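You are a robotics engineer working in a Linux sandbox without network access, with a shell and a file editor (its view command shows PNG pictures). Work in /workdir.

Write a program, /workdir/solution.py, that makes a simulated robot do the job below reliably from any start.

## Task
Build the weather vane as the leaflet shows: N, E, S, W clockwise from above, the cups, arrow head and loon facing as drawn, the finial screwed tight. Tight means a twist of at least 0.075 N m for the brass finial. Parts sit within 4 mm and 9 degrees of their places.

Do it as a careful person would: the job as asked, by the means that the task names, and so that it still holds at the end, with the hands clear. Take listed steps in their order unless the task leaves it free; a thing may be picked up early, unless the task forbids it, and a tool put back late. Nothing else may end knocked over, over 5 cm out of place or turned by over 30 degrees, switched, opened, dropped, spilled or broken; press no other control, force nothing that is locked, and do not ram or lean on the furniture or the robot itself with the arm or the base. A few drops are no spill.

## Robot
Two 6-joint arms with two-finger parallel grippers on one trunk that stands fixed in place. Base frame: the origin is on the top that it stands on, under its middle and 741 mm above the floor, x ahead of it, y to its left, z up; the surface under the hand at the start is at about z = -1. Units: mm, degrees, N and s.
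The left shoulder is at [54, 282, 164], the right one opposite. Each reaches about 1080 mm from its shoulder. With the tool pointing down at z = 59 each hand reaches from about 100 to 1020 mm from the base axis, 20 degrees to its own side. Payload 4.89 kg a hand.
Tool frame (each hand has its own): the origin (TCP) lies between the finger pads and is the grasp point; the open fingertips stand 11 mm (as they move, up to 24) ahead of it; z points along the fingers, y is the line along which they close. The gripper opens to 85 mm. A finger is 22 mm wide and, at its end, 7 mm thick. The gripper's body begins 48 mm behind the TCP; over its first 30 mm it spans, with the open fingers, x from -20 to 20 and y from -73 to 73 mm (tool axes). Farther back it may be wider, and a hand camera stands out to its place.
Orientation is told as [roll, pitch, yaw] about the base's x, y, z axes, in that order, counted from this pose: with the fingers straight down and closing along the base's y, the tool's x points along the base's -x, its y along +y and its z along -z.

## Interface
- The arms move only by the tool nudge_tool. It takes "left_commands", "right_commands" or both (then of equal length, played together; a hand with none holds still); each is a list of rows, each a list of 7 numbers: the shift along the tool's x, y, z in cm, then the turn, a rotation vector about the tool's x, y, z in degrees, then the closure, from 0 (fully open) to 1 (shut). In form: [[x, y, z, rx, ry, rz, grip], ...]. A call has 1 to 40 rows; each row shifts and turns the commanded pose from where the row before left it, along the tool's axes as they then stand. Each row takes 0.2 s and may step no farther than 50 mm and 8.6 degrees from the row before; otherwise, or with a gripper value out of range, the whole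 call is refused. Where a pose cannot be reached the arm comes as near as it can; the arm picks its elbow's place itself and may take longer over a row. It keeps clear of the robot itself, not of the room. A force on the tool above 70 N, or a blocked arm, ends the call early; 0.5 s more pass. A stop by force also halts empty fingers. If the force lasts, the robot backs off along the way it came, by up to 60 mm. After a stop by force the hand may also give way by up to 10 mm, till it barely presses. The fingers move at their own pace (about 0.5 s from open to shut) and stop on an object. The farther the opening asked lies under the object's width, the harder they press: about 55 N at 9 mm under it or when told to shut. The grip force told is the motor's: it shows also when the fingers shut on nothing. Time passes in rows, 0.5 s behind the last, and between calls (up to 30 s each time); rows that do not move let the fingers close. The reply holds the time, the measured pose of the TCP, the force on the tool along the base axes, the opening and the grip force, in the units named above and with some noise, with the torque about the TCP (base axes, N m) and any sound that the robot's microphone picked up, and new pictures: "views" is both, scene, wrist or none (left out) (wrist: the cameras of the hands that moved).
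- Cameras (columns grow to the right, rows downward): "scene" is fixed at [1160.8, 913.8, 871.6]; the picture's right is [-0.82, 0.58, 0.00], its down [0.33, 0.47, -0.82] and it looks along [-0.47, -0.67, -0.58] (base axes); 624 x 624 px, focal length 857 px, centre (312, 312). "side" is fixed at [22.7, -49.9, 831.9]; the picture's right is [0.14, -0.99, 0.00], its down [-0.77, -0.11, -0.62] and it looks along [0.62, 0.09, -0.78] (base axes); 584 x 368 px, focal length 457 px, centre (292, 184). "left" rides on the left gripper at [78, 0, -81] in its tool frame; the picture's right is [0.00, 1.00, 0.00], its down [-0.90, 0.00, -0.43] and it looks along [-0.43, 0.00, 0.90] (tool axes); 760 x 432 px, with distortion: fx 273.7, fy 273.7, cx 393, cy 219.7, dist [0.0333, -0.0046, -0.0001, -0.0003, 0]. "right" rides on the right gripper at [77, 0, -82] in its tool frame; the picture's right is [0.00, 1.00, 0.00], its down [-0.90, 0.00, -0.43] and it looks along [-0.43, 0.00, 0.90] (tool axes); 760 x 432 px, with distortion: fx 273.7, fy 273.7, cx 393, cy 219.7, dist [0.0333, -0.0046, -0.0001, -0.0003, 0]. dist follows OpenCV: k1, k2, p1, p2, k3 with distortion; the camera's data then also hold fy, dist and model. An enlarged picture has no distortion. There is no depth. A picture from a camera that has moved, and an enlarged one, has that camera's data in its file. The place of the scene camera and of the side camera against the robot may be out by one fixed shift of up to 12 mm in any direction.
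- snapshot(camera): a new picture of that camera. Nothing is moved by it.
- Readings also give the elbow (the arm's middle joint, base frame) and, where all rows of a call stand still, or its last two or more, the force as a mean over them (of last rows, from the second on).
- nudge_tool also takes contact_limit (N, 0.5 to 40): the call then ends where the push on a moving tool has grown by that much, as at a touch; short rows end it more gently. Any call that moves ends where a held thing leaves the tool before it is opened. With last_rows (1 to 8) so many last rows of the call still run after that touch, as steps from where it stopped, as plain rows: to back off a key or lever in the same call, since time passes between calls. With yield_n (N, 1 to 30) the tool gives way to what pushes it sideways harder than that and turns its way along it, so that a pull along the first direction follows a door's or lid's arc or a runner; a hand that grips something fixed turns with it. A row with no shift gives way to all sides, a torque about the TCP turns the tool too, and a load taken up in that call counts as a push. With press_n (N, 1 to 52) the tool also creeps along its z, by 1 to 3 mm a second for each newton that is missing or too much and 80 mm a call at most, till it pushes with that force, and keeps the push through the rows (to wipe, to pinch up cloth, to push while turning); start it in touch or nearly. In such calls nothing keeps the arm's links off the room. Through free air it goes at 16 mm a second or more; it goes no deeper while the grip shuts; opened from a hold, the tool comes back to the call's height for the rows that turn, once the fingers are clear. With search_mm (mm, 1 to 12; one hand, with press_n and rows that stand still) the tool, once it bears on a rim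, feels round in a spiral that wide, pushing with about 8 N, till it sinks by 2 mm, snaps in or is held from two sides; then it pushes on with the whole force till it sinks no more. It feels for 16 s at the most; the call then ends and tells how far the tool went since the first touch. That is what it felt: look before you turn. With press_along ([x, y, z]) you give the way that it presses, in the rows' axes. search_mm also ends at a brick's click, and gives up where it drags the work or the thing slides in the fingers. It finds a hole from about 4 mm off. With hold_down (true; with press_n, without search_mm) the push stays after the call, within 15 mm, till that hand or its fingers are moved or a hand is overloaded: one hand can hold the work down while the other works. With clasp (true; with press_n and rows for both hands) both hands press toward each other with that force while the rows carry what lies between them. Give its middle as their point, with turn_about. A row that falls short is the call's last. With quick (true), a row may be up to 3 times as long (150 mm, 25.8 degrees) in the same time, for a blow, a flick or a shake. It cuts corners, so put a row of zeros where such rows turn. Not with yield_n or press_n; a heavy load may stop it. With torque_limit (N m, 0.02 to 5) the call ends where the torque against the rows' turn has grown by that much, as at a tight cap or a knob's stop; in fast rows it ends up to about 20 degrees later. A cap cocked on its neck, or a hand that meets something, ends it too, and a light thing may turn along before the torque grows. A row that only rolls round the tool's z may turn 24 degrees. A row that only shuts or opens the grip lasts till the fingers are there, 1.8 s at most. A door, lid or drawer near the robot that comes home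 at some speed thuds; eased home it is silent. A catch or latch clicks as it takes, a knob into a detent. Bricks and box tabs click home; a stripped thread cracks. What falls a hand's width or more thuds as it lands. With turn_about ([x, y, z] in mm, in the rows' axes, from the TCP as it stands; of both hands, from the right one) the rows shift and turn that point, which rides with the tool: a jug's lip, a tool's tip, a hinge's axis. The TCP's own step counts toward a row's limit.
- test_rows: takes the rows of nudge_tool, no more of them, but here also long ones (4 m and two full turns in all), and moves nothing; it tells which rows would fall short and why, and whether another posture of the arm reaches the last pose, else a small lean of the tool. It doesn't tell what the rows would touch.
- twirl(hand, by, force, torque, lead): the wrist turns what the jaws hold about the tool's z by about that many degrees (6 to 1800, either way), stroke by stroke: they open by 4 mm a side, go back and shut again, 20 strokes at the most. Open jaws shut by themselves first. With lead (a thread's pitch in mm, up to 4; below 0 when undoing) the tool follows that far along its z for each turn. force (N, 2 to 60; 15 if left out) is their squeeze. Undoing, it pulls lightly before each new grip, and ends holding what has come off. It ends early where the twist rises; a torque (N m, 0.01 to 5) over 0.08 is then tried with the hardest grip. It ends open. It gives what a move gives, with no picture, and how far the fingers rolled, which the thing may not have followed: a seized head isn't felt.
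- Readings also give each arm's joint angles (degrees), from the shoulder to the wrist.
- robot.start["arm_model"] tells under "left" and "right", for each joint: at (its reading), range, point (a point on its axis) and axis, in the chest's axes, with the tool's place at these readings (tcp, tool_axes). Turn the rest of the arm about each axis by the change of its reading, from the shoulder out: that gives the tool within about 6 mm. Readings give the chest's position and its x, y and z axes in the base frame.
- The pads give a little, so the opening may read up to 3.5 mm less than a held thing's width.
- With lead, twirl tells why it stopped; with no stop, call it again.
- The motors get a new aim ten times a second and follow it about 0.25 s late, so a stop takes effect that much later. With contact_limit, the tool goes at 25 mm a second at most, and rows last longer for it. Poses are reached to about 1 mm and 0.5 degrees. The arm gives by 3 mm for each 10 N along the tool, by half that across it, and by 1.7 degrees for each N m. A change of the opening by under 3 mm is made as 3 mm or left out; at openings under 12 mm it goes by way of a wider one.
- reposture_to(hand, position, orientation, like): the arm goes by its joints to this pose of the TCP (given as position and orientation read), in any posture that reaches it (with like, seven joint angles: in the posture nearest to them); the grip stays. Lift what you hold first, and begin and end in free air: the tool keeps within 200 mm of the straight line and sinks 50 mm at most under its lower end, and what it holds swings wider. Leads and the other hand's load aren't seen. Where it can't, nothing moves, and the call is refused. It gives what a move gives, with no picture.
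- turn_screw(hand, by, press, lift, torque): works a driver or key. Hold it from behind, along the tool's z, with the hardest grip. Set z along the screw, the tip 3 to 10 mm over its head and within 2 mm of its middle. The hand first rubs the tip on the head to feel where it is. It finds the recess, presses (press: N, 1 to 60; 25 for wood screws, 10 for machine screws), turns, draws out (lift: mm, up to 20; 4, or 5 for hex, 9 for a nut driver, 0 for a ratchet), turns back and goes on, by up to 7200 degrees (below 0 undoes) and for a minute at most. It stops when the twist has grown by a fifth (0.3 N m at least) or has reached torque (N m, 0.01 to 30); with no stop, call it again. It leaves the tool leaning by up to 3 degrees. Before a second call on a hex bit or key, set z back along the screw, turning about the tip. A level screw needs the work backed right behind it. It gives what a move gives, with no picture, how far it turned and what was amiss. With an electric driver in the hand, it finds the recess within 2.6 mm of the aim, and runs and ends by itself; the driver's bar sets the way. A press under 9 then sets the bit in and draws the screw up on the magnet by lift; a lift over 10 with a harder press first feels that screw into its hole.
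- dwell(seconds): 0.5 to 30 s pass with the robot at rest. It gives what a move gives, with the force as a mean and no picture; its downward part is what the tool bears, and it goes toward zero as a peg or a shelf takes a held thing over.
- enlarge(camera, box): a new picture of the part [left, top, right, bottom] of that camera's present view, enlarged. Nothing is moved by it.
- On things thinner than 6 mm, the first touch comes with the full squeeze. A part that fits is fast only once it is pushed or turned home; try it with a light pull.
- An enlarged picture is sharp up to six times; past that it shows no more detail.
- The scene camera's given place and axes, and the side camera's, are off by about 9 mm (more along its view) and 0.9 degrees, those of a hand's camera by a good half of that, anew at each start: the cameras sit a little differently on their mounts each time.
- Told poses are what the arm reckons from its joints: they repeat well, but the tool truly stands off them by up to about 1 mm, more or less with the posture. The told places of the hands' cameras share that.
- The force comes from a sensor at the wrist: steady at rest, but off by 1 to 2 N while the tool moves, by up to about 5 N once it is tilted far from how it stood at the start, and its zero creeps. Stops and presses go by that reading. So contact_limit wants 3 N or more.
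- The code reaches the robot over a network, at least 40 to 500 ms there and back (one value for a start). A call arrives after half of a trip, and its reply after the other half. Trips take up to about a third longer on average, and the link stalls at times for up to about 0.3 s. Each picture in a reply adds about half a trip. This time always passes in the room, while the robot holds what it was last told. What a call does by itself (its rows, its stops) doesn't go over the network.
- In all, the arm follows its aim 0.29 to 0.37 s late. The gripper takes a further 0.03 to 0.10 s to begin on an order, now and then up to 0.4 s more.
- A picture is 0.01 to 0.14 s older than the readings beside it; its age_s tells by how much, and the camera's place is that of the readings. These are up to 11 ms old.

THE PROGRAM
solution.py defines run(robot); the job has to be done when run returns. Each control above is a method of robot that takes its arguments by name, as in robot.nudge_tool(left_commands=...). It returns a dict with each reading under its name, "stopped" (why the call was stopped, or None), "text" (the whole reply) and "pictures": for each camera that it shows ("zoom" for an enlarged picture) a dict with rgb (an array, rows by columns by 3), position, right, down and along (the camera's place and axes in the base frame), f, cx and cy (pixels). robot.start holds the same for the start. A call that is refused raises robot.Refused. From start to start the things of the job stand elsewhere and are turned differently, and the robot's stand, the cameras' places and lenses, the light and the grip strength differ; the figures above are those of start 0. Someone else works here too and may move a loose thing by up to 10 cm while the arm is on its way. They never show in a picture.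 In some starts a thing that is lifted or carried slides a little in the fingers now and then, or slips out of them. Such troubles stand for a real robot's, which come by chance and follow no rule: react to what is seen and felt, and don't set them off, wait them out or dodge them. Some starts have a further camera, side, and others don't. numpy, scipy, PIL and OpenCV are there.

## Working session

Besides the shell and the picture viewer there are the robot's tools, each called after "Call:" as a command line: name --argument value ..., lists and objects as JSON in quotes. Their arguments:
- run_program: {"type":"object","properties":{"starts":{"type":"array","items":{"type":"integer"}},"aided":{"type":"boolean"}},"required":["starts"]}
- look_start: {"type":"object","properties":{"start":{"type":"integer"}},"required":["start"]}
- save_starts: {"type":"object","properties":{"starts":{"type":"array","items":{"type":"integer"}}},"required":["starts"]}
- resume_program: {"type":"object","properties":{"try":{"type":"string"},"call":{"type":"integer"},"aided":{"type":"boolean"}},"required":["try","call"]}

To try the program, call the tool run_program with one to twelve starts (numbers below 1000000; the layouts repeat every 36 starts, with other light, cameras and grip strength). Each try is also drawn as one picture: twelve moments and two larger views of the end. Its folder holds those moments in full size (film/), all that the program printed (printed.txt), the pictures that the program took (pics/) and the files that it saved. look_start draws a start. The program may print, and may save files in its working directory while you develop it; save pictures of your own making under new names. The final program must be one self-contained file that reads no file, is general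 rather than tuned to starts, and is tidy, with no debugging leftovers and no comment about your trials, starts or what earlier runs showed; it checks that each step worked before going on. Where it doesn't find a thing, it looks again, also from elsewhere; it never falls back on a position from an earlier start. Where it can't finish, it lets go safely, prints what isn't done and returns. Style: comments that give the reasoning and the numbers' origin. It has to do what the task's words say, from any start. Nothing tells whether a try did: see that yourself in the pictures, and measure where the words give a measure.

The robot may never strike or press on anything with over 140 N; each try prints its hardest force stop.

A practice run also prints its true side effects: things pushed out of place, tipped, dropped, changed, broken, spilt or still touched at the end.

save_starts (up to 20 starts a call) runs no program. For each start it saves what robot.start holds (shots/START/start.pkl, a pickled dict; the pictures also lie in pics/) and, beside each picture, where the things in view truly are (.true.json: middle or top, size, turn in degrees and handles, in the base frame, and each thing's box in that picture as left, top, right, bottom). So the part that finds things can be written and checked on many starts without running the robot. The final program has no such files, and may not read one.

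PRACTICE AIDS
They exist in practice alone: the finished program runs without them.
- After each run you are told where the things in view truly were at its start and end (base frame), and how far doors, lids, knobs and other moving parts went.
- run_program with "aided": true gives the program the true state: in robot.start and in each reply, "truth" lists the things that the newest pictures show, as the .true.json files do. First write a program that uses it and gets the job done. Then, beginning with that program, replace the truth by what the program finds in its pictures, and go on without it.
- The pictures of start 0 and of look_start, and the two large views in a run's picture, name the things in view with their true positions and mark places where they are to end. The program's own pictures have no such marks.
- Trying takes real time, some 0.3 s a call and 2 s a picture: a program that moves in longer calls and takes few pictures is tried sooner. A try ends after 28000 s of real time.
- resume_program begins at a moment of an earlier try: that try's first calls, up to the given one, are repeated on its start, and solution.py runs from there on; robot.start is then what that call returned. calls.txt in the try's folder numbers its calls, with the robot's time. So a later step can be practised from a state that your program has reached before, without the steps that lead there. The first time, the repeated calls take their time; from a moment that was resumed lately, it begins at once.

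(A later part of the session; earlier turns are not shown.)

```bash
cd /workdir && cat src/d_arm.py src/e_world.py
```

```text
# ------------------------------------------------------------------------------------------------
# The arms
# ------------------------------------------------------------------------------------------------

STRAIGHT_DOWN = np.diag([-1.0, 1.0, -1.0, 1.0])  # the tool's axes at the orientation [0, 0, 0]
FULL_GAP = 85.0


class Mishap(Exception):
    """A step didn't go as planned."""


def tool_axes(yaw, tilt=0):
    """The tool pointing down, then tilted so that the camera's side goes up, then turned."""
    return spin(yaw) @ pose(turn=(0, tilt, 0)) @ STRAIGHT_DOWN


def between(a, b, share):
    turn = pose(turn=share * turn_of(inverse(a) @ b))
    return shifted(a @ turn, share * (b - a)[:3, 3])


def distance(a, b):
    """From one pose to another: (mm, degrees)."""
    return np.linalg.norm((b - a)[:3, 3]), np.linalg.norm(turn_of(inverse(a) @ b))


def fingertip(gap):
    """How far the tips stand ahead of the TCP: the pads swing on links of 57 mm (11 to 24 mm)."""
    return np.sqrt(57.15 ** 2 - (gap / 2 - 5.2) ** 2) - 32.8


@lru_cache(None)
def fingers_shape(gap):
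    """Pads, links and palm in the tool's frame, as measured in the other hand's pictures."""
    half, tip = gap / 2, fingertip(gap)
    links = [(half + 2, tip - 33), (half + 14, tip - 33), (half + 28, tip - 45), (half / 2 + 52, -62),
             (half / 4 + 61, -88), (8, -76)]
    finger = [box(22, (half, half + 7), (tip - 37.5, tip)),
              box(16, (half + 7, half + 13.5), (tip - 42, tip - 5)),
              np.array([(x, y, z) for x in (-20, 20) for y, z in links])]
    return Shape([*finger, *(solid * (1, -1, 1) for solid in finger), box(40, 46, (-78, -48))], step=20)


@lru_cache(None)
def body_shape():
    """The palm, the motor's housing, the plug's box and the camera on its bracket."""
    return Shape([box(40, 46, (-78, -48)), box(44, 86, (-90, -78)),
                  turned((30, -80), (39, -98), (44, -190), sides=12), box((-57, -30), 32, (-120, -81)),
                  plate([(87, -81), (97, -104), (74, -116), (38, -130), (38, -112), (64, -91)], 27)], step=20)


@lru_cache(None)
def hand_shape(gap):
    return Shape(fingers_shape(gap).solids + body_shape().solids[1:], step=20)


class Chain:
    """The arm's kinematics, from the model that the robot tells."""

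    def __init__(self, model, chest):
        self.joints = np.flatnonzero(np.linalg.norm(model["axis"], axis=1))
        self.at, self.range, self.axes, self.points = (
            np.array(model[key], float)[self.joints] for key in ("at", "range", "axis", "point"))
        self.points += chest
        self.allowed = self.range + (4, -4)
        self.allowed[1, 0] = -45  # leaning back farther, the elbow nears the other arm and the room behind
        self.tool = pose(np.add(model["tcp"], chest))
        self.tool[:3, :3] = Rotation.from_matrix(np.transpose(model["tool_axes"])).as_matrix()

    def forward(self, angles):
        """The tool's pose, and a point and the direction of each joint's axis."""
        moved, points, axes = np.eye(4), [], []
        for point, axis, angle in zip(self.points, self.axes, angles - self.at):
            points.append(carry(moved, point))
            axes.append(moved[:3, :3] @ axis)
            moved = moved @ pose(point, axis * angle) @ pose(-point)
        return moved @ self.tool, np.array(points), np.array(axes)

    def solve(self, target):
        """Joint angles for a pose, elbow up as at the start; None if it is out of reach."""
        angles = self.at.copy()
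        for _ in range(30):
            now, points, axes = self.forward(angles)
            # The last joint only rolls the tool, so the other five place it first.
            miss = np.r_[(target - now)[:3, 3], 250 * np.cross(now[:3, 2], target[:3, 2])]
            if np.linalg.norm(miss) < 0.5:
                angles[5] = wrap(angles[5] + yaw_of(inverse(now) @ target) * np.sign(axes[5] @ now[:3, 2]))
                inside = (angles > self.allowed[:, 0]) & (angles < self.allowed[:, 1])
                return angles if inside.all() else None
            swing = axes - np.outer(axes @ now[:3, 2], now[:3, 2])
            slopes = np.hstack([np.cross(axes, now[:3, 3] - points), 250 * swing])[:5].T
            step = np.degrees(np.linalg.lstsq(slopes, miss, rcond=None)[0])
            angles[:5] += step * min(1, 25 / np.abs(step).max())
        return None

    def limbs(self, angles, count=None):
        """Balls that fill the arm, as rows of (x, y, z, radius): its first links from the base, or all."""
        tool, (base, shoulder, elbow, wrist, knuckle, _), _ = self.forward(angles)
        aside = unit((shoulder - base) * (1, 1, 0))  # the upper arm stands off to this side
        links = [(base - 50 * UP, base, 62), (base, shoulder + 20 * aside, 62), (shoulder, elbow + 131 * aside, 52),
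                 (elbow, elbow + 131 * aside, 62), (elbow, wrist, 45), (wrist, knuckle, 60),
                 (knuckle, carry(tool, (0, 0, -242)), 60), (*carry(tool, [(0, 0, -242), (0, 0, -150)]), 48)]
        return np.vstack([np.linspace((*a, radius), (*b, radius), 2 + int(np.linalg.norm(b - a) / 30))
                          for a, b, radius in links[:count]])


@dataclass
class Load:
    part: Part
    held: np.ndarray  # its pose in the tool's frame
    pinch: np.ndarray  # where the pads touch it, in the tool's frame
    tries: int = 0


class Camera:
    """A camera on its mount: on a tool, or fixed in the room."""

    def __init__(self, robot, name, slack=0.45):
        self.robot, self.name, self.slack = robot, name, slack
        self.lens = robot.start["pictures"][name]
        self.tool, self.mount, self.mounting_error = np.eye(4), camera_pose(self.lens), np.eye(4)

    def look(self, points, margin=8):
        """An enlarged view that holds these points, and `margin` mm round them."""
        local = carry(inverse(self.tool @ self.mount @ self.mounting_error), points)
        flat = local[:, :2] / np.maximum(local[:, 2:], 20)
        square_radius = np.minimum((flat ** 2).sum(1, keepdims=True), 3)
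        k1, k2 = self.lens.get("dist", (0, 0))[:2]
        flat *= 1 + k1 * square_radius + k2 * square_radius ** 2
        pixels = flat * self.lens["f"] + (self.lens["cx"], self.lens["cy"])
        size = np.array(self.lens["rgb"].shape[1::-1])
        extent = np.ptp(pixels, axis=0) + 2 * margin * self.lens["f"] / max(local[:, 2].min(), 60)
        extent = size * np.clip((extent / size).max(), 1 / 6, 1)  # sharp up to six times
        corner = np.clip((pixels.min(0) + pixels.max(0) - extent) / 2, 0, size - extent)
        reply = self.robot.enlarge(camera=self.name, box=[int(v) for v in (*corner, *(corner + extent))])
        return View(reply["pictures"]["zoom"], self.mounting_error, self.slack)


class Arm(Camera):
    """One arm with its gripper and camera."""

    def __init__(self, robot, name):
        super().__init__(robot, name)
        self.chain = Chain(robot.start["arm_model"][name], robot.start["chest position"])
        self.read(robot.start)
        self.mount = inverse(self.tool) @ self.mount
        self.opening = FULL_GAP
        self.load = None

    def read(self, reply):
        self.tool = pose(reply[f"{self.name}_position"])
        self.tool[:3, :3] = Rotation.from_euler("xyz", reply[f"{self.name}_orientation"], True).as_matrix()
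        self.tool = self.tool @ STRAIGHT_DOWN
        self.gap = reply[f"{self.name}_finger_gap"]
        self.force = np.array(reply[f"{self.name}_ft_force"])
        self.twist = reply[f"{self.name}_torque"][2]
        self.angles = np.array(reply[f"{self.name}_joint angles"])[self.chain.joints]
        return reply

    def commands(self, steps):
        """The rows for steps, each of which is a pose in the tool's frame as it then stands."""
        return {f"{self.name}_commands": [[*map(float, np.r_[step[:3, 3] / 10, turn_of(step)]),
                                           1 - self.opening / FULL_GAP] for step in steps]}

    def send(self, steps, **options):
        """Play the steps, and tell why the robot stopped, if it did."""
        for first in range(0, len(steps), 40):
            reply = self.read(self.robot.nudge_tool(**self.commands(steps[first:first + 40]), **options))
            if reply["stopped"]:
                log("   stop:", "touch" if "as much as was asked" in reply["stopped"] else reply["stopped"][:70])  # dev
                return reply["stopped"]
        return None

    def steps(self, path, speed):
        """Straight from pose to pose, at up to `speed` mm/s and 40 degrees/s."""
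        poses = [self.tool]
        for goal in path:
            start = poses[-1]
            mm, degrees = distance(start, goal)
            count = max(int(np.ceil(max(mm / (0.2 * speed), degrees / 8))), 1)
            # Fast legs begin and end with a half step, so that the arm doesn't cut the corners.
            shares = (np.arange(count) + 0.5) / count if speed > 50 and count > 1 else np.arange(1, count) / count
            poses += [between(start, goal, share) for share in shares] + [goal]
        return [inverse(a) @ b for a, b in zip(poses, poses[1:])]

    def reaches(self, path):
        """Ask the robot, which knows its own body best. It takes 40 rows, so steps are joined."""
        steps = self.steps(path, 240)
        size = len(steps) // 40 + 1
        joined = [reduce(np.matmul, steps[first:first + size]) for first in range(0, len(steps), size)]
        return "fall short" not in self.robot.test_rows(**self.commands(joined))["text"]

    def follow(self, path, speed=200, **options):
        return self.send(self.steps(path, speed), **options)

    def go(self, *path, speed=200, **options):
        stopped = self.follow(path, speed, **options)
        if stopped:
            raise Mishap(f"the {self.name} arm was stopped: {stopped}")
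        if distance(self.tool, path[-1])[0] > 8:
            raise Mishap(f"the {self.name} arm fell short")

    def settle(self, goal):
        """Steps add up in the arm's aim, so repeating the remaining miss overcomes joint friction."""
        for _ in range(4):
            mm, degrees = distance(self.tool, goal)
            if mm < 0.4 and degrees < 0.35:
                return
            self.go(between(self.tool, goal, 0.8))

    def open_to(self, opening):
        self.opening = float(np.clip(opening, 0, FULL_GAP))
        self.send([np.eye(4)])

    def feels_something(self):
        """Empty fingers reach the opening asked."""
        return self.gap > self.opening + 2

    def mean_twist(self):
        """Four readings bring the sensor's noise down to under 0.01 N m."""
        twists = []
        for _ in range(4):
            self.read(self.robot.dwell(seconds=0.5))
            twists.append(self.twist)
        return np.mean(twists)

    def viewpoint(self, point, yaw, lean, away, tilt=0):
        """The tool pose whose camera is `away` mm from the point, `lean` degrees off its vertical."""
        axes = tool_axes(yaw, tilt)
        eye = point + carry(spin(yaw) @ pose(turn=(0, -lean, 0)), (0, 0, away))
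        return shifted(axes, eye - carry(axes, self.mount[:3, 3]))


# ------------------------------------------------------------------------------------------------
# Keeping clear
# ------------------------------------------------------------------------------------------------

class Room:
    """What one arm has to keep clear of: the things, the board and the other arm."""

    def __init__(self, arm, other, things, level):
        self.arm, self.level = arm, level
        self.cloud = np.vstack([np.empty((0, 3))] + [carry(thing.place, thing.shape.skin) for thing in things])
        self.tree = cKDTree(self.cloud)
        self.other = np.vstack([other.chain.limbs(other.angles), (*carry(other.tool, (20, 0, -60)), 90)])

    def round_shape(self, shape, place):
        """The gap (up to 20 mm) between a placed shape and its surroundings."""
        near = self.tree.query_ball_point(carry(place, shape.middle), shape.radius + 20)
        local = carry(inverse(place), self.cloud[near])
        local = local[((local > shape.corners.min(0) - 20) & (local < shape.corners.max(0) + 20)).all(1)]
        return min(-shape.depth(local).max(initial=-20), carry(place, shape.corners)[:, 2].min() - self.level)

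    def round_arm(self, tool):
        """The gap (up to 40 mm) round the arm's links; far below zero where the arm doesn't reach."""
        angles = self.arm.chain.solve(tool)
        if angles is None:
            return -100.0
        limbs = self.arm.chain.limbs(angles)
        centres, radii = limbs[:, :3], limbs[:, 3]
        to_things = self.tree.query(centres, distance_upper_bound=105)[0]
        # The robot holds its own parts some way apart, and would fall short there.
        to_other = (cdist(centres, self.other[:, :3]) - self.other[:, 3] - 30).min(1)
        own = self.arm.chain.limbs(angles, 5)
        to_itself = (-hand_shape(round(self.arm.gap)).depth(carry(inverse(tool), own[:, :3])) - own[:, 3]).min()
        return min(40, 3 * (to_itself - 15),
                   (np.min([to_things, to_other, centres[:, 2] - self.level], axis=0) - radii).min())

    def clearance(self, tool):
        """The least gap round arm, hand and load."""
        load = self.arm.load
        gaps = [self.round_arm(tool), self.round_shape(hand_shape(round(self.arm.gap)), tool)]
        return min(gaps + ([self.round_shape(load.part.shape, tool @ load.held)] if load else []))

    def turning_points(self, a, b):
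        """The poses from a to b such that the wrist rolls the way that its joint allows."""
        ends = [self.arm.chain.solve(tool) for tool in (a, b)]
        if any(angles is None for angles in ends) or np.abs(ends[1] - ends[0]).max() < 100:
            return [b]
        path = [self.arm.chain.forward(ends[0] + share * (ends[1] - ends[0]))[0] for share in (1 / 3, 2 / 3)]
        for tool, share in zip(path, (1 / 3, 2 / 3)):
            tool[:3, 3] = (a + share * (b - a))[:3, 3]
        return path + [b]

    def is_clear(self, path, margin):
        """Whether a path keeps the margin; near an end that has less, a little less than that end has."""
        ends = [(tool, self.clearance(tool) - 1.5) for tool in (path[0], path[-1])]
        for a, b in zip(path, path[1:]):
            mm, degrees = distance(a, b)
            for share in np.linspace(0, 1, 2 + int(mm / 12 + degrees / 4))[1:]:
                tool = between(a, b, share)
                needed = min(margin, *(has + 0.05 * distance(tool, end)[0] for end, has in ends))
                if self.clearance(tool) < needed:
                    return False
        return True

    def way_out(self, tool):
        """From a tight spot up to over the vane's top, stepping aside from what overhangs."""
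        path = [tool]
        while path[-1][2, 3] < self.level + 330 and len(path) < 25:
            steps = [shifted(path[-1], step) for step in (20 * UP, *circle(14, 14, 8), *circle(20, 0, 8))]
            path.append(max(steps, key=lambda step: min(self.clearance(step), 14) + 0.15 * step[2, 3]))
        return path

    def route(self, goal):
        """The lowest clear way to the goal, or None."""
        start = self.arm.tool

        def over(tool, share, height):
            tool = tool.copy()
            tool[:3, 3] = *(start + share * (goal - start))[:2, 3], height
            return tool

        def ways():
            yield self.turning_points(start, goal)
            lowest = max(start[2, 3], goal[2, 3])
            for height in np.arange(lowest, max(lowest, 400) + 60, 25):
                for out, on in ((None, 0.7), (0.3, None), (0, None), (None, 1), (0, 1)):
                    a = start if out is None else over(start, out, height)
                    b = goal if on is None else over(goal, on, height)
                    yield [a] * (out is not None) + self.turning_points(a, b) + [goal] * (on is not None)
            up, down = self.way_out(start), self.way_out(goal)[::-1]
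            yield up[1:] + self.turning_points(up[-1], down[0]) + down[1:]

        return next((path for margin in (14, 7) for path in ways()
                     if self.is_clear([start] + path, margin) and self.arm.reaches(path)), None)


# ------------------------------------------------------------------------------------------------
# Choosing a grasp
# ------------------------------------------------------------------------------------------------

PLAY = 6.0  # the pads open by this much on each side of a part
RISE = 55.0  # the hand comes straight down on a part from this high: no part stands higher
STEEPEST = 60  # tilted further, the gripper's body would lie on the board
# Where a pinch may lie on the pad, as (mm from the pad's lower side, mm from its tip)
PAD_SPOTS = [(11, 13), (11, 9), (11, 6.5), (7, 6.5), (11, 4.5), (7, 4.5), (4, 4.5), (11, 3), (4, 3), (3, 2.5), (2, 2)]


@dataclass
class Plan:
    arm: Arm
    grasp: np.ndarray  # the tool's pose in the part's frame
    pinch: np.ndarray  # where the pads touch it, in the tool's frame
    width: float
    pick: np.ndarray  # the part's pose now and where it goes, out of the equally good ones
    put: np.ndarray


def tilt_of(tool):
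    return angle_between(tool[:3, 2], -UP)


def grasps(part, target):
    """All the ways to pinch a part, as (its pose, tool pose in its frame, pinch, width), the soundest first."""
    place, found = part.place, []
    if not part.fold:  # a round part is thought of as turned so that its y is level
        place = place @ spin(np.degrees(np.arctan2(place[2, 1], place[2, 0])))
    for flip, (rank, (centre, way, width)), sign, angle in product(
            part.flips, enumerate(part.pinches), (1, -1), range(0, 360, 5)):
        axes = np.eye(4)
        axes[:3, :3] = np.column_stack([np.cross(UP, sign * way), sign * way, -UP])
        axes = axes @ pose(turn=(0, angle, 0))
        pick, put = place @ flip @ axes, target @ axes
        if max(tilt_of(pick), tilt_of(put)) > STEEPEST + 0.5:
            continue
        # An upright hand is best; a tilted one should have its camera on top, out of harm's way.
        cost = 0.6 * rank + (tilt_of(pick) + tilt_of(put)) / 60 + 0.6 * (pick[2, 0] < -0.1) + (put[2, 0] < -0.1)
        for side, bite in PAD_SPOTS:
            pinch = np.array([(side - 11) * np.sign(pick[2, 0]), 0, fingertip(width) - bite])
            found.append((cost + 8 / side + 8 / bite, place @ flip, pose(centre) @ axes @ pose(-pinch), pinch, width))
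    return [grasp[1:] for grasp in sorted(found, key=lambda grasp: grasp[0])]


def least(gaps, needed):
    """The least of the gaps, or the first that is too small."""
    found = np.inf
    for gap in gaps:
        found = min(found, gap)
        if found < needed:
            break
    return found


def ways_down(room, places, grasp, width, rise):
    """Those of a part's poses at which the hand can come down to this grasp, as (merit, pose)."""
    for place in places:
        tool = place @ grasp
        above = [shifted(tool, (0, 0, z)) for z in np.linspace(0, rise, 2 + int(rise / 20))]
        # The body needs more room than the pads: it is measured less well and it swings wider.
        if room.round_shape(fingers_shape(round(width)), tool) < 1:
            continue
        body = least((room.round_shape(body_shape(), tool) for tool in above), 6)
        if body < 6:
            continue
        fingers = least((room.round_shape(fingers_shape(round(width + 2 * PLAY)), tool) for tool in above), 1)
        if fingers < 1:
            continue
        links = least((room.round_arm(above[k]) for k in (0, -1, len(above) // 2)), 0)
        if links < 0:
            continue
        angles, limits = room.arm.chain.solve(tool), room.arm.chain.range
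        strain = (((angles - limits.mean(1)) / np.ptp(limits, axis=1)) ** 2).sum()
        wrist = room.arm.chain.forward(angles)[1][3:, 2].min()
        yield min(fingers, 6) / 3 + body / 7 + min(links, 20) / 20 + min(wrist, 250) / 100 - 4 * strain, place


def choose_grasp(room, part, targets, rise):
    """The soundest grasp that the arm can make where the part is and at one of the targets, or None.

    The targets differ only by turns about the vertical.
    """
    for place, grasp, pinch, width in grasps(part, targets[0]):
        itself = carry(inverse(grasp), part.shape.skin)
        lowest = carry(place @ grasp, hand_shape(round(width)).corners)[:, 2].min()
        if lowest < room.level + 1 or hand_shape(round(width + 2.5)).depth(itself).max() > -0.4:
            continue
        picks = [pick for pick in part.lookalikes(place) if tilt_of(pick @ grasp) < tilt_of(place @ grasp) + 5]
        ends = [(room, targets, grasp, width, rise), (room, picks, grasp, width, RISE + 15)]
        if all(any(ways_down(*end)) for end in ends):
            put, pick = (max(ways_down(*end), key=lambda way: way[0])[1] for end in ends)
            return Plan(room.arm, grasp, pinch, width, pick, put)
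    return None
```

```bash
cd /workdir && cat src/f_job.py
```

```text
# ------------------------------------------------------------------------------------------------
# Finding things
# ------------------------------------------------------------------------------------------------

SURE = 0.65  # a right pose has three quarters of its edges or more in the picture, a wrong one about half
BOARD = 5.0  # the board's thickness
# How far a pose may be off, as three shifts (mm) and three turns (degrees)
ON_LEVEL = (3, 3, 0.1, 0.02, 0.02, 6)
ANY_WAY = (3, 3, 3, 6, 6, 6)
ON_MAST = (0.7, 0.7, 0.7, 3, 3, 6)  # arms have play: they turn, and tip towards their heavier side
IN_SEAT = (2, 2, 0.3, 2, 2, 5)
ALL_ROUND = (0, 40, -40, 80, -80, 120, -120, 160, -160)


def grid(frame, x, y, step):
    """Points in a frame's level plane; x and y are (from, to)."""
    return carry(frame, [(a, b, 0) for a in np.arange(*x, step) for b in np.arange(*y, step)])


def round_about(point, reach, step):
    return grid(pose(point), (-reach, reach + 1), (-reach, reach + 1), step)


def placed(things):
    return [(thing.shape, thing.place) for thing in things]


class Bench:
    """The two arms, and what they know of the table."""

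    def __init__(self, robot):
        self.robot = robot
        self.arms = self.right, self.left = Arm(robot, "right"), Arm(robot, "left")
        self.scene = Camera(robot, "scene", slack=1.2)  # it sees where a tool truly is: up to 1 mm off the told place
        self.worker = self.right  # the arm that the leaflet has made room for
        # Till the foot is measured: a middling size of the kit, and a board ahead on the robot's level.
        self.scale, self.board = 0.96, pose((500, 0, BOARD)) @ spin(90)
        self.foot = Thing("foot", Shape(foot_solids(), scale=self.scale, step=2), fold=4)
        self.leaflet = Thing("leaflet", Shape(leaflet_solids(), scale=self.scale, step=6))
        self.leaflet_home = None
        self.parts = []

    def things(self, without=()):
        stands = [part.stand for part in self.parts if part.stand]
        return [thing for thing in (self.foot, self.leaflet, *self.parts, *stands)
                if thing.place is not None and thing not in without]

    def other(self, arm):
        return self.left if arm is self.right else self.right

    def room(self, arm, without=(), level=np.inf):
        return Room(arm, self.other(arm), self.things(without), min(level, self.board[2, 3]))

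    # Moving about. One arm works at a time, while the other is parked.

    def parking(self, arm):
        """High up and drawn in, with the shoulder swung back from the leaflet."""
        return shifted(tool_axes(0), (140, 235 if arm is self.left else -235, 700))

    def park(self, arm):
        if distance(arm.tool, self.parking(arm))[0] > 10:
            self.drive(arm, self.room(arm).route(self.parking(arm)))

    def drive(self, arm, path):
        if path is None:
            raise Mishap(f"the {arm.name} arm has no clear way")
        arm.go(*path, speed=150 if arm.load else 240)

    def travel(self, arm, goal):
        self.park(self.other(arm))
        path = self.room(arm).route(goal)
        if path is None:
            self.park(arm)
            path = self.room(arm).route(goal)
        self.drive(arm, path)

    def travel_to_any(self, arms, goals):
        """Bring the first arm that can to the first of its goals(arm) with room. Tells which, or None."""
        for arm in arms:
            self.park(self.other(arm))
            room = self.room(arm)
            for goal in goals(arm):
                path = room.clearance(goal) >= 12 and room.route(goal)
                if path:
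                    self.drive(arm, path)
                    return arm
        return None

    def nearest_first(self, point):
        """Each arm has its half of the board; the middle goes to the one that is at work."""
        if self.worker.load:
            return [self.worker]
        border = 100 if self.worker is self.right else -100
        return self.arms if carry(inverse(self.board), point)[0] < border else self.arms[::-1]

    def face(self, point, radius, aways, leans, yaws=ALL_ROUND, suits=lambda arm, tool: True):
        """Point a hand's camera at what lies within the radius round a point. Tells which arm's, or None."""
        def goals(arm):
            for away, lean, yaw in product(aways, leans, yaws):
                # The camera leans by 25 degrees towards the fingers, which begin 5 degrees further on.
                tool = arm.viewpoint(point, yaw, lean, away, np.clip(30 - np.degrees(radius / away), 15, 25) - lean)
                if suits(arm, tool):
                    yield tool

        return self.travel_to_any(self.nearest_first(point), goals)

    # Looking at a thing whose place is roughly known

    def screens(self, arm, thing, tool=None):
        """What may hide a thing from this arm's camera: the fingers, their load, the things near the ray."""
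        tool = arm.tool if tool is None else tool
        ray = np.linspace((tool @ arm.mount)[:3, 3], thing.middle, 30)
        near = [other for other in self.things([thing])
                if cdist(ray, [other.middle]).min() < other.shape.radius + thing.shape.radius]
        load = [(arm.load.part.shape, tool @ arm.load.held)] if arm.load else []
        return [(fingers_shape(round(arm.gap)), tool), *load, *placed(near)]

    def shown(self, arm, thing, tool):
        """The share of a thing's outline that the camera would see with the tool at this pose."""
        return Outline(View(arm.lens), thing.shape, thing.place, self.screens(arm, thing, tool),
                       tool @ arm.mount, most=150).shown

    def sight(self, arm, thing, margin=8):
        return arm.look(thing.corners, margin), self.screens(arm, thing)

    def sights(self, thing, leans=(35, 50, 20), yaws=ALL_ROUND, margin=8):
        """Go round a thing, and give a sight of it from each side from which enough of it shows."""
        away = 170 + 1.5 * thing.shape.radius
        while yaws:
            arm = self.face(thing.middle, thing.shape.radius + margin, (away, away + 90), leans, yaws,
                            lambda arm, tool: self.shown(arm, thing, tool) > (0.3 if thing is self.foot else 0.6))
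            if not arm:
                return
            yield self.sight(arm, thing, margin)
            yaws = [yaw for yaw in yaws if abs(wrap(yaw - yaw_of(arm.tool @ STRAIGHT_DOWN))) > 60]

    def track(self, arm, thing, spread, reach, leeway=None):
        """See where a piece of the vane is now, with all that it carries. Tells whether it was seen.

        With a leeway (mm) it is also sought that far away and turned any way.
        """
        here = [self.sight(arm, thing)] if self.shown(arm, thing, arm.tool) > 0.25 else []
        for view, screens in islice(chain(here, self.sights(thing, margin=8 + (leeway or 0))), 4):
            place, score = refine([(view, screens)], thing.shape, thing.place, spread, narrowing(reach))
            if score < SURE and leeway is not None:
                turns = [spin(yaw_of(thing.place) + yaw / thing.fold) for yaw in range(-180, 180, 3 * thing.fold)]
                found = candidates(view, thing.shape, turns, round_about(thing.place[:3, 3], leeway, 4), tolerance=4)
                place, score = best_fit([(view, screens)], thing.shape, [place for _, place in found], spread,
                                        narrowing(reach))
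            log("  track", thing.name, score, *(() if place is None else (inverse(thing.place) @ place, view, thing.shape, place)))  # dev
            if score >= SURE:
                motion = place @ inverse(thing.place)
                for part in self.parts:
                    if part.seated and thing in (part.carrier, part.carrier.carrier):
                        part.place = motion @ part.place
                thing.place = place
                return True
        return False

    # The leaflet, the foot and the cameras

    def find_leaflet(self):
        """Look back at it from high up. It stands close before the shoulders, so it is sought first."""
        shape, table = self.leaflet.shape, pose((0, 0, self.board[2, 3] - BOARD))
        for (y, yaw), (arm, side) in product(((100, 0), (-20, -15), (180, 15)), zip(self.arms, (-1, 1))):
            if not self.travel_to_any([arm], lambda _: [shifted(tool_axes(side * yaw, 38), (380, side * y, 480))]):
                continue
            view = arm.look(box((90, 380), (-420, 420), (0, 200)))
            turns = [spin(yaw) for yaw in range(60, 121, 2)]
            found = candidates(view, shape, turns, grid(table, (170, 420), (-300, 320), 6), tolerance=8, most=6)
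            spread = (15, 15, 0.2, 0.1, 0.1, 3) if self.foot.place is not None else (15, 15, 5, 1, 0.7, 3)
            place, score = best_fit([(view, [(fingers_shape(round(arm.gap)), arm.tool)])], shape,
                                    [place for _, place in found], spread, (15, 10, 6, 4, 2))
            log("leaflet", score, place, view, shape)  # dev
            if score > SURE:
                self.leaflet.place = place
                return
        raise Mishap("the leaflet is not to be seen")

    def find_foot(self):
        """Look over the table from high up, where nothing on it can be in the way."""
        arm, shape = self.right, self.foot.shape
        for x, y in ((0, 0), (-200, 0), (0, -130), (200, 0)):
            area = self.board @ pose((x, y, 0))
            if not self.travel_to_any([arm], lambda _: [arm.viewpoint(area[:3, 3], yaw, 15, 500) for yaw in ALL_ROUND]):
                continue
            view = arm.look(carry(area, box(520, 340, 0)))
            spots = grid(area, (-220, 220), (-130, 130), 4)
            for _, place in candidates(view, shape, turns_of(shape, np.eye(4), 4, 4), spots, tolerance=4):
                place, _ = refine([(view, ())], shape, place, (8, 8, 8, 0.5, 0.5, 6), narrowing(6, 2))
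                close = arm.look(carry(place, shape.corners))
                # The camera isn't calibrated yet, so this fit is left free to tilt and rise.
                if refine([(close, ())], shape, place, (9, 9, 25, 1.5, 1.5, 3), narrowing(6, 0.5))[1] > SURE:
                    # Of the plate's four sides, the one towards the robot and the leaflet is north.
                    self.foot.place = pose(place[:3, 3]) @ spin(90 + wrap(yaw_of(place) - 90, 90))
                    return
        raise Mishap("the foot is not to be seen")

    def calibrate(self, arm):
        """See the bare foot from five sides: only the camera's true mounting fits all the views.

        The first arm to do so also measures the foot's place and the kit's size.
        """
        first = arm is self.right
        middle = carry(self.foot.place, (0, 0, 100))
        shape, sights = Shape(foot_solids(), step=2), []
        for yaw, lean, tilt in ((0, 10, 0), (90, 25, 0), (120, 45, -25), (-60, 25, 0), (-90, 8, 50)):
            if not self.travel_to_any([arm], lambda _: [
                    arm.viewpoint(middle, (yaw + turn) * (1 if first else -1), lean, away, tilt)
                    for away in (330, 400) for turn in (0, 25, -25, 50, -50, 75, -75, 100, -100)]):
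                continue
            view = arm.look(self.foot.corners, margin=12)

            def poses(numbers, view=view):
                place = pose(numbers[:3]) @ spin(numbers[3]) @ np.diag([*[numbers[4]] * 3, 1])
                return place, view.told @ pose(numbers[5:8], numbers[8:])

            sights.append((view, shape, [(fingers_shape(round(arm.gap)), arm.tool)], poses))
        start = [*self.foot.place[:3, 3], yaw_of(self.foot.place), self.scale, *[0] * 6]
        spread = [*((10, 10, 10, 2, 0.04) if first else (0.3, 0.3, 0.3, 0.2, 0.001)), 6, 6, 9, 0.6, 0.6, 0.6]
        numbers = adjust(sights, start, spread, (12, 10, 8, 6, 4, 3, 2, 1.5, 1, 0.7, 0.5))
        scores = []
        for view, _, screens, poses in sights:
            place, view.camera = poses(numbers)
            scores.append(agreement(view, shape, place, screens))
        log("cal", np.round(scores, 2), numbers.round(3).tolist())  # dev
        if len(scores) < 4 or min(scores) < SURE - 0.1:
            raise Mishap(f"the {arm.name} camera's views of the foot don't agree")
        arm.mounting_error = pose(numbers[5:8], numbers[8:])
        if first:
            self.scale = numbers[4]
            self.board = self.foot.place = pose(numbers[:3]) @ spin(numbers[3])
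            self.foot.shape = Shape(foot_solids(), scale=self.scale, step=2)
            self.leaflet.shape = Shape(leaflet_solids(), scale=self.scale, step=6)

    def calibrate_scene(self):
        """The foot, now that its place is known, tells how the room's camera really stands."""
        for arm in self.arms:
            self.park(arm)
        view, foot = self.scene.look(self.foot.corners, margin=50), self.foot
        across = shifted(view.camera, (foot.place - view.camera)[:3, 3])
        found = candidates(view, foot.shape, [spin(yaw_of(foot.place))], grid(across, (-60, 61), (-60, 61), 2))
        frame = shifted(view.camera, foot.middle - view.camera[:3, 3])
        seen, score = best_fit([(view, ())], foot.shape, [place for _, place in found], (5, 5, 15, 1, 1, 1),
                               narrowing(4), frame)
        log("scene", score, inverse(foot.place) @ seen, view, foot.shape, seen)  # dev
        if score > SURE:
            self.scene.mounting_error = inverse(view.told) @ foot.place @ inverse(seen) @ view.told
        else:
            self.scene = None

    def move_leaflet(self, goal):
        """Carry it by its top edge, just off the table: dragged, it would dig its corner in."""
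        arm, leaflet = self.right, self.leaflet
        grasp = LEAN @ pose((0, 1, CARD * self.scale - 4)) @ STRAIGHT_DOWN
        back, lift = pose((0, 0, -48)), pose((0, 0, 12))
        for _ in range(4):
            if distance(leaflet.place, goal)[0] < 12:
                return
            self.travel(arm, leaflet.place @ grasp @ back)
            arm.open_to(40)
            if not arm.follow([leaflet.place @ grasp], contact_limit=5):
                arm.open_to(0)
                level = arm.tool[2, 3]
                if not arm.follow([lift @ arm.tool], speed=40):
                    arm.follow([lift @ goal @ grasp], contact_limit=8)
                log("card", arm.gap, arm.force)  # dev
                arm.follow([shifted(arm.tool, (0, 0, level - arm.tool[2, 3]))], speed=10, contact_limit=5)
                arm.open_to(40)
                leaflet.place = arm.tool @ inverse(grasp)
            arm.go(arm.tool @ back)
            arm.open_to(FULL_GAP)
            self.find_leaflet()
        if distance(leaflet.place, goal)[0] > 30:
            raise Mishap("the leaflet can't be moved")

    def make_room(self, arm):
        """Move the leaflet sideways if this arm's shoulder would brush it over its half of the board."""
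        side, other = (1 if arm is self.left else -1), self.other(arm)
        spots = [(390, 110, 20), (390, -170, 20), (150, 110, 0), (0, -170, 20), (-90, -90, 100), (-90, 90, 100)]
        postures = [(arm, shifted(tool_axes(0), carry(self.board, (side * x, y, z)))) for x, y, z in spots]
        solved = [(a, a.chain.solve(tool)) for a, tool in postures + [(other, self.parking(other))]]
        limbs = np.vstack([a.chain.limbs(angles) for a, angles in solved if angles is not None])
        skin = cKDTree(self.leaflet.shape.skin)
        places = [self.leaflet.place] + [self.leaflet_home @ pose((x, 0, 0))
                                         for x in sorted(range(-250, 251, 10), key=abs)]
        gaps = np.array([(skin.query(carry(inverse(place), limbs[:, :3]))[0] - limbs[:, 3]).min()
                         for place in places])
        if gaps[0] < min(25, gaps.max() - 10):
            log("room", arm.name, gaps[0], gaps.max())  # dev
            self.move_leaflet(places[np.argmax(gaps > min(45, gaps.max() - 3))])
        self.worker = arm

    # The parts as they are laid out

    def survey(self):
        """Look over the board in six pictures, each for 300 x 200 mm."""
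        tiles = []
        for x, y in product((300, 0, -300), (-120, 80)):
            area = self.board @ pose((x, y, 0))
            arm = self.face(area[:3, 3], 130, [480], (25, 35, 45))
            if arm:
                view = arm.look(carry(area, box(400, 260, (0, 50))))
                tiles.append((view, grid(area, (-150, 150), (-100, 100), 3)))
        dump("survey", tiles, self.board, self.scale)  # dev
        # A part may look much like another, or like a bit of a larger one. So the clearest matches
        # are taken first, and the rest are sought again with those masked.
        for enough in (0.8, 0.55):
            known, fits = placed(self.things()), []
            for part in {part.name: part for part in self.parts if part.place is None}.values():
                turns = turns_of(part.shape, part.laid_out, part.fold)
                found = [(score, view, place) for view, spots in tiles
                         for score, place in candidates(view, part.shape, turns, spots, known, most=4)]
                for _, view, place in sorted(found, key=lambda fit: -fit[0])[:6]:
                    place, score = refine([(view, part.footing(place))], part.shape, place, ON_LEVEL, narrowing(3, 0.5))
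                    if score > enough:
                        fits.append((score + part.shape.radius / 500, part.name, place))
            for score, name, place in sorted(fits, key=lambda fit: -fit[0]):
                part = next((part for part in self.parts if part.name == name and part.place is None), None)
                if part and self.is_vacant(part, place):
                    part.stands_at(place)
                    log("found", part.name, score - part.shape.radius / 500, inverse(self.board) @ place)  # dev
        self.read_letters([part for part in self.parts if part.name in "NESW"])

    def is_vacant(self, part, place):
        """Whether, seen from above, no other thing takes up this place."""
        taken = cKDTree(np.vstack([carry(other.place, other.shape.skin)[:, :2] for other in self.things([part])]))
        return np.mean(taken.query(carry(place, part.shape.skin)[:, :2])[0] < 2) < 0.1

    def read_letters(self, letters):
        """From above the letters look alike: see each from the front, and try all of them both ways round."""
        fits = []
        for found in (part for part in letters if part.place is not None):
            yaws = [wrap(yaw_of(found.place) - 90, 180) + turn for turn in (0, 30, -30, 180, 150, -150)]
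            for sight in islice(self.sights(found, (50, 40), yaws), 1):
                fits.append([best_fit([sight], part.shape, [found.place, found.place @ spin(180)], ON_LEVEL)
                             for part in letters])
                log("letter", [fit[1] for fit in fits[-1]], sight[0], letters[np.argmax([f[1] for f in fits[-1]])].shape, max(fits[-1], key=lambda f: f[1])[0])  # dev
        for part in letters:
            part.place = part.stand.place = None
        scores = np.array([[score for _, score in row] for row in fits]).reshape(-1, len(letters))
        for spot, which in zip(*linear_sum_assignment(-scores)):
            if scores[spot, which] > SURE:
                letters[which].stands_at(fits[spot][which][0])

    # Parts that have fallen, or been moved

    def find(self, part):
        """Look for it ever farther from where it was last seen, then once more from the other side."""
        near = (self.board if part.last_seen is None else part.last_seen)[:3, 3] * (1, 1, 0) + UP * self.board[2, 3]

        def by_distance(points):
            return sorted(points, key=lambda point: np.linalg.norm(point - near))

        table, tried = by_distance(grid(self.board, (-360, 361), (-140, 101), 240)), []
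        for turn, point in chain(product((0, 130), [near]), product((0, 130), table)):
            arm = self.face(point, 160, (400, 480), (20, 35), [yaw + turn for yaw in ALL_ROUND])
            if not arm:
                continue
            view, fingers = arm.look(point + box(320, 320, (0, 40))), (fingers_shape(round(arm.gap)), arm.tool)
            self.check_neighbours(arm, view, point)
            spots = strangers(view, point, 160, [fingers, *placed(self.things())])
            log("  seek", part.name, [carry(inverse(self.board), s)[:2].round() for s in by_distance(spots)], view)  # dev
            if turn and np.linalg.norm(point - self.foot.place[:3, 3]) < 160:  # small parts may stay on the plate
                spots += list(carry(self.foot.place, square(80, 0)))
            for spot in by_distance(spots):
                if all(np.linalg.norm(spot - other) > 20 for other in tried):
                    tried.append(spot)
                    self.identify(spot)
                    if part.place is not None:
                        return
        raise Mishap(f"the {part.name} is not to be seen")

    def check_neighbours(self, arm, view, point):
        """What falls may knock other parts away. Those that this view leaves in doubt are seen from close by."""
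        doubtful = []
        for part in self.parts:
            if part.place is not None and not part.seated and np.linalg.norm(part.middle - point) < 160:
                if refine([(view, self.screens(arm, part))], part.shape, part.place, ON_LEVEL)[1] < SURE:
                    doubtful.append(part)
        for part in doubtful:
            if not self.track(arm, part, ON_LEVEL, 3):
                log("!! gone", part.name)  # dev
                part.place = None

    def identify(self, spot):
        """Two close views tell whether one of the missing parts is at this spot, and just how it lies."""
        missing = [part for part in self.parts if part.place is None]
        reach = max(part.shape.radius for part in missing)
        sights = list(islice(self.sights(Thing("spot", Shape([box(30, 30, (8, 30))]), pose(spot)), margin=reach + 15), 2))
        if len(sights) < 2:
            return
        # First as it would rest on the level; then any way up, as it may lean on something.
        all_sides = np.vstack([circle(np.cos(a), np.sin(a), 18) for a in np.radians(np.arange(-90, 91, 20))])
        for rests in (lambda part: [part.laid_out, *part.rests], lambda part: part.lying(all_sides)):
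            fits = [(*self.lie_of(part, rests(part), spot, sights), part) for part in missing]
            place, score, part = max(fits, key=lambda fit: evidence(sights, fit[2].shape, *fit[:2]))
            for view, _ in sights * bool(score): log("  identify", part.name, [fit[1] for fit in fits], inverse(self.board) @ place, view, part.shape, place)  # dev
            if score > SURE + 0.12:
                break
        if score > SURE:
            part.stands_at(place)

    def lie_of(self, part, rests, spot, sights):
        """The part's best pose near a spot, and its agreement: one view gives a guess, the other its height."""
        others = [thing for thing in self.parts if thing.place is not None]
        spots, fits = round_about(spot, 20 + part.shape.radius / 2, 2.5), [(None, 0.0)]
        turns = [turn for rest in rests for turn in turns_of(part.shape, rest, part.fold)]
        for (view, screens), (second, _) in (sights, sights[::-1]):
            for _, guess in candidates(view, part.shape, turns, spots, screens[:1] + placed(others), 2, 8, 25):
                guess, _ = refine([(view, screens)], part.shape, guess, (3, 3, 0.1, 8, 8, 8), narrowing(3, 1))
                ray = view.camera[:3, 3] - guess[:3, 3]
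                heights = guess[:3, 3] + np.outer(np.arange(-8, 110, 1.5), ray / ray[2])
                for _, place in candidates(second, part.shape, [shifted(guess, -guess[:3, 3])], heights, most=1):
                    both = [(view, screens + part.footing(place)) for view, screens in sights]
                    place, score = refine(both, part.shape, place, ANY_WAY, narrowing(3))
                    overlaps = (other.shape.depth(carry(inverse(other.place) @ place, part.shape.skin)).max()
                                for other in others)
                    if score > SURE - 0.1 and all(overlap < 2 for overlap in overlaps):
                        fits.append((place, score))
        return max(fits, key=lambda fit: evidence(sights, part.shape, *fit))
```

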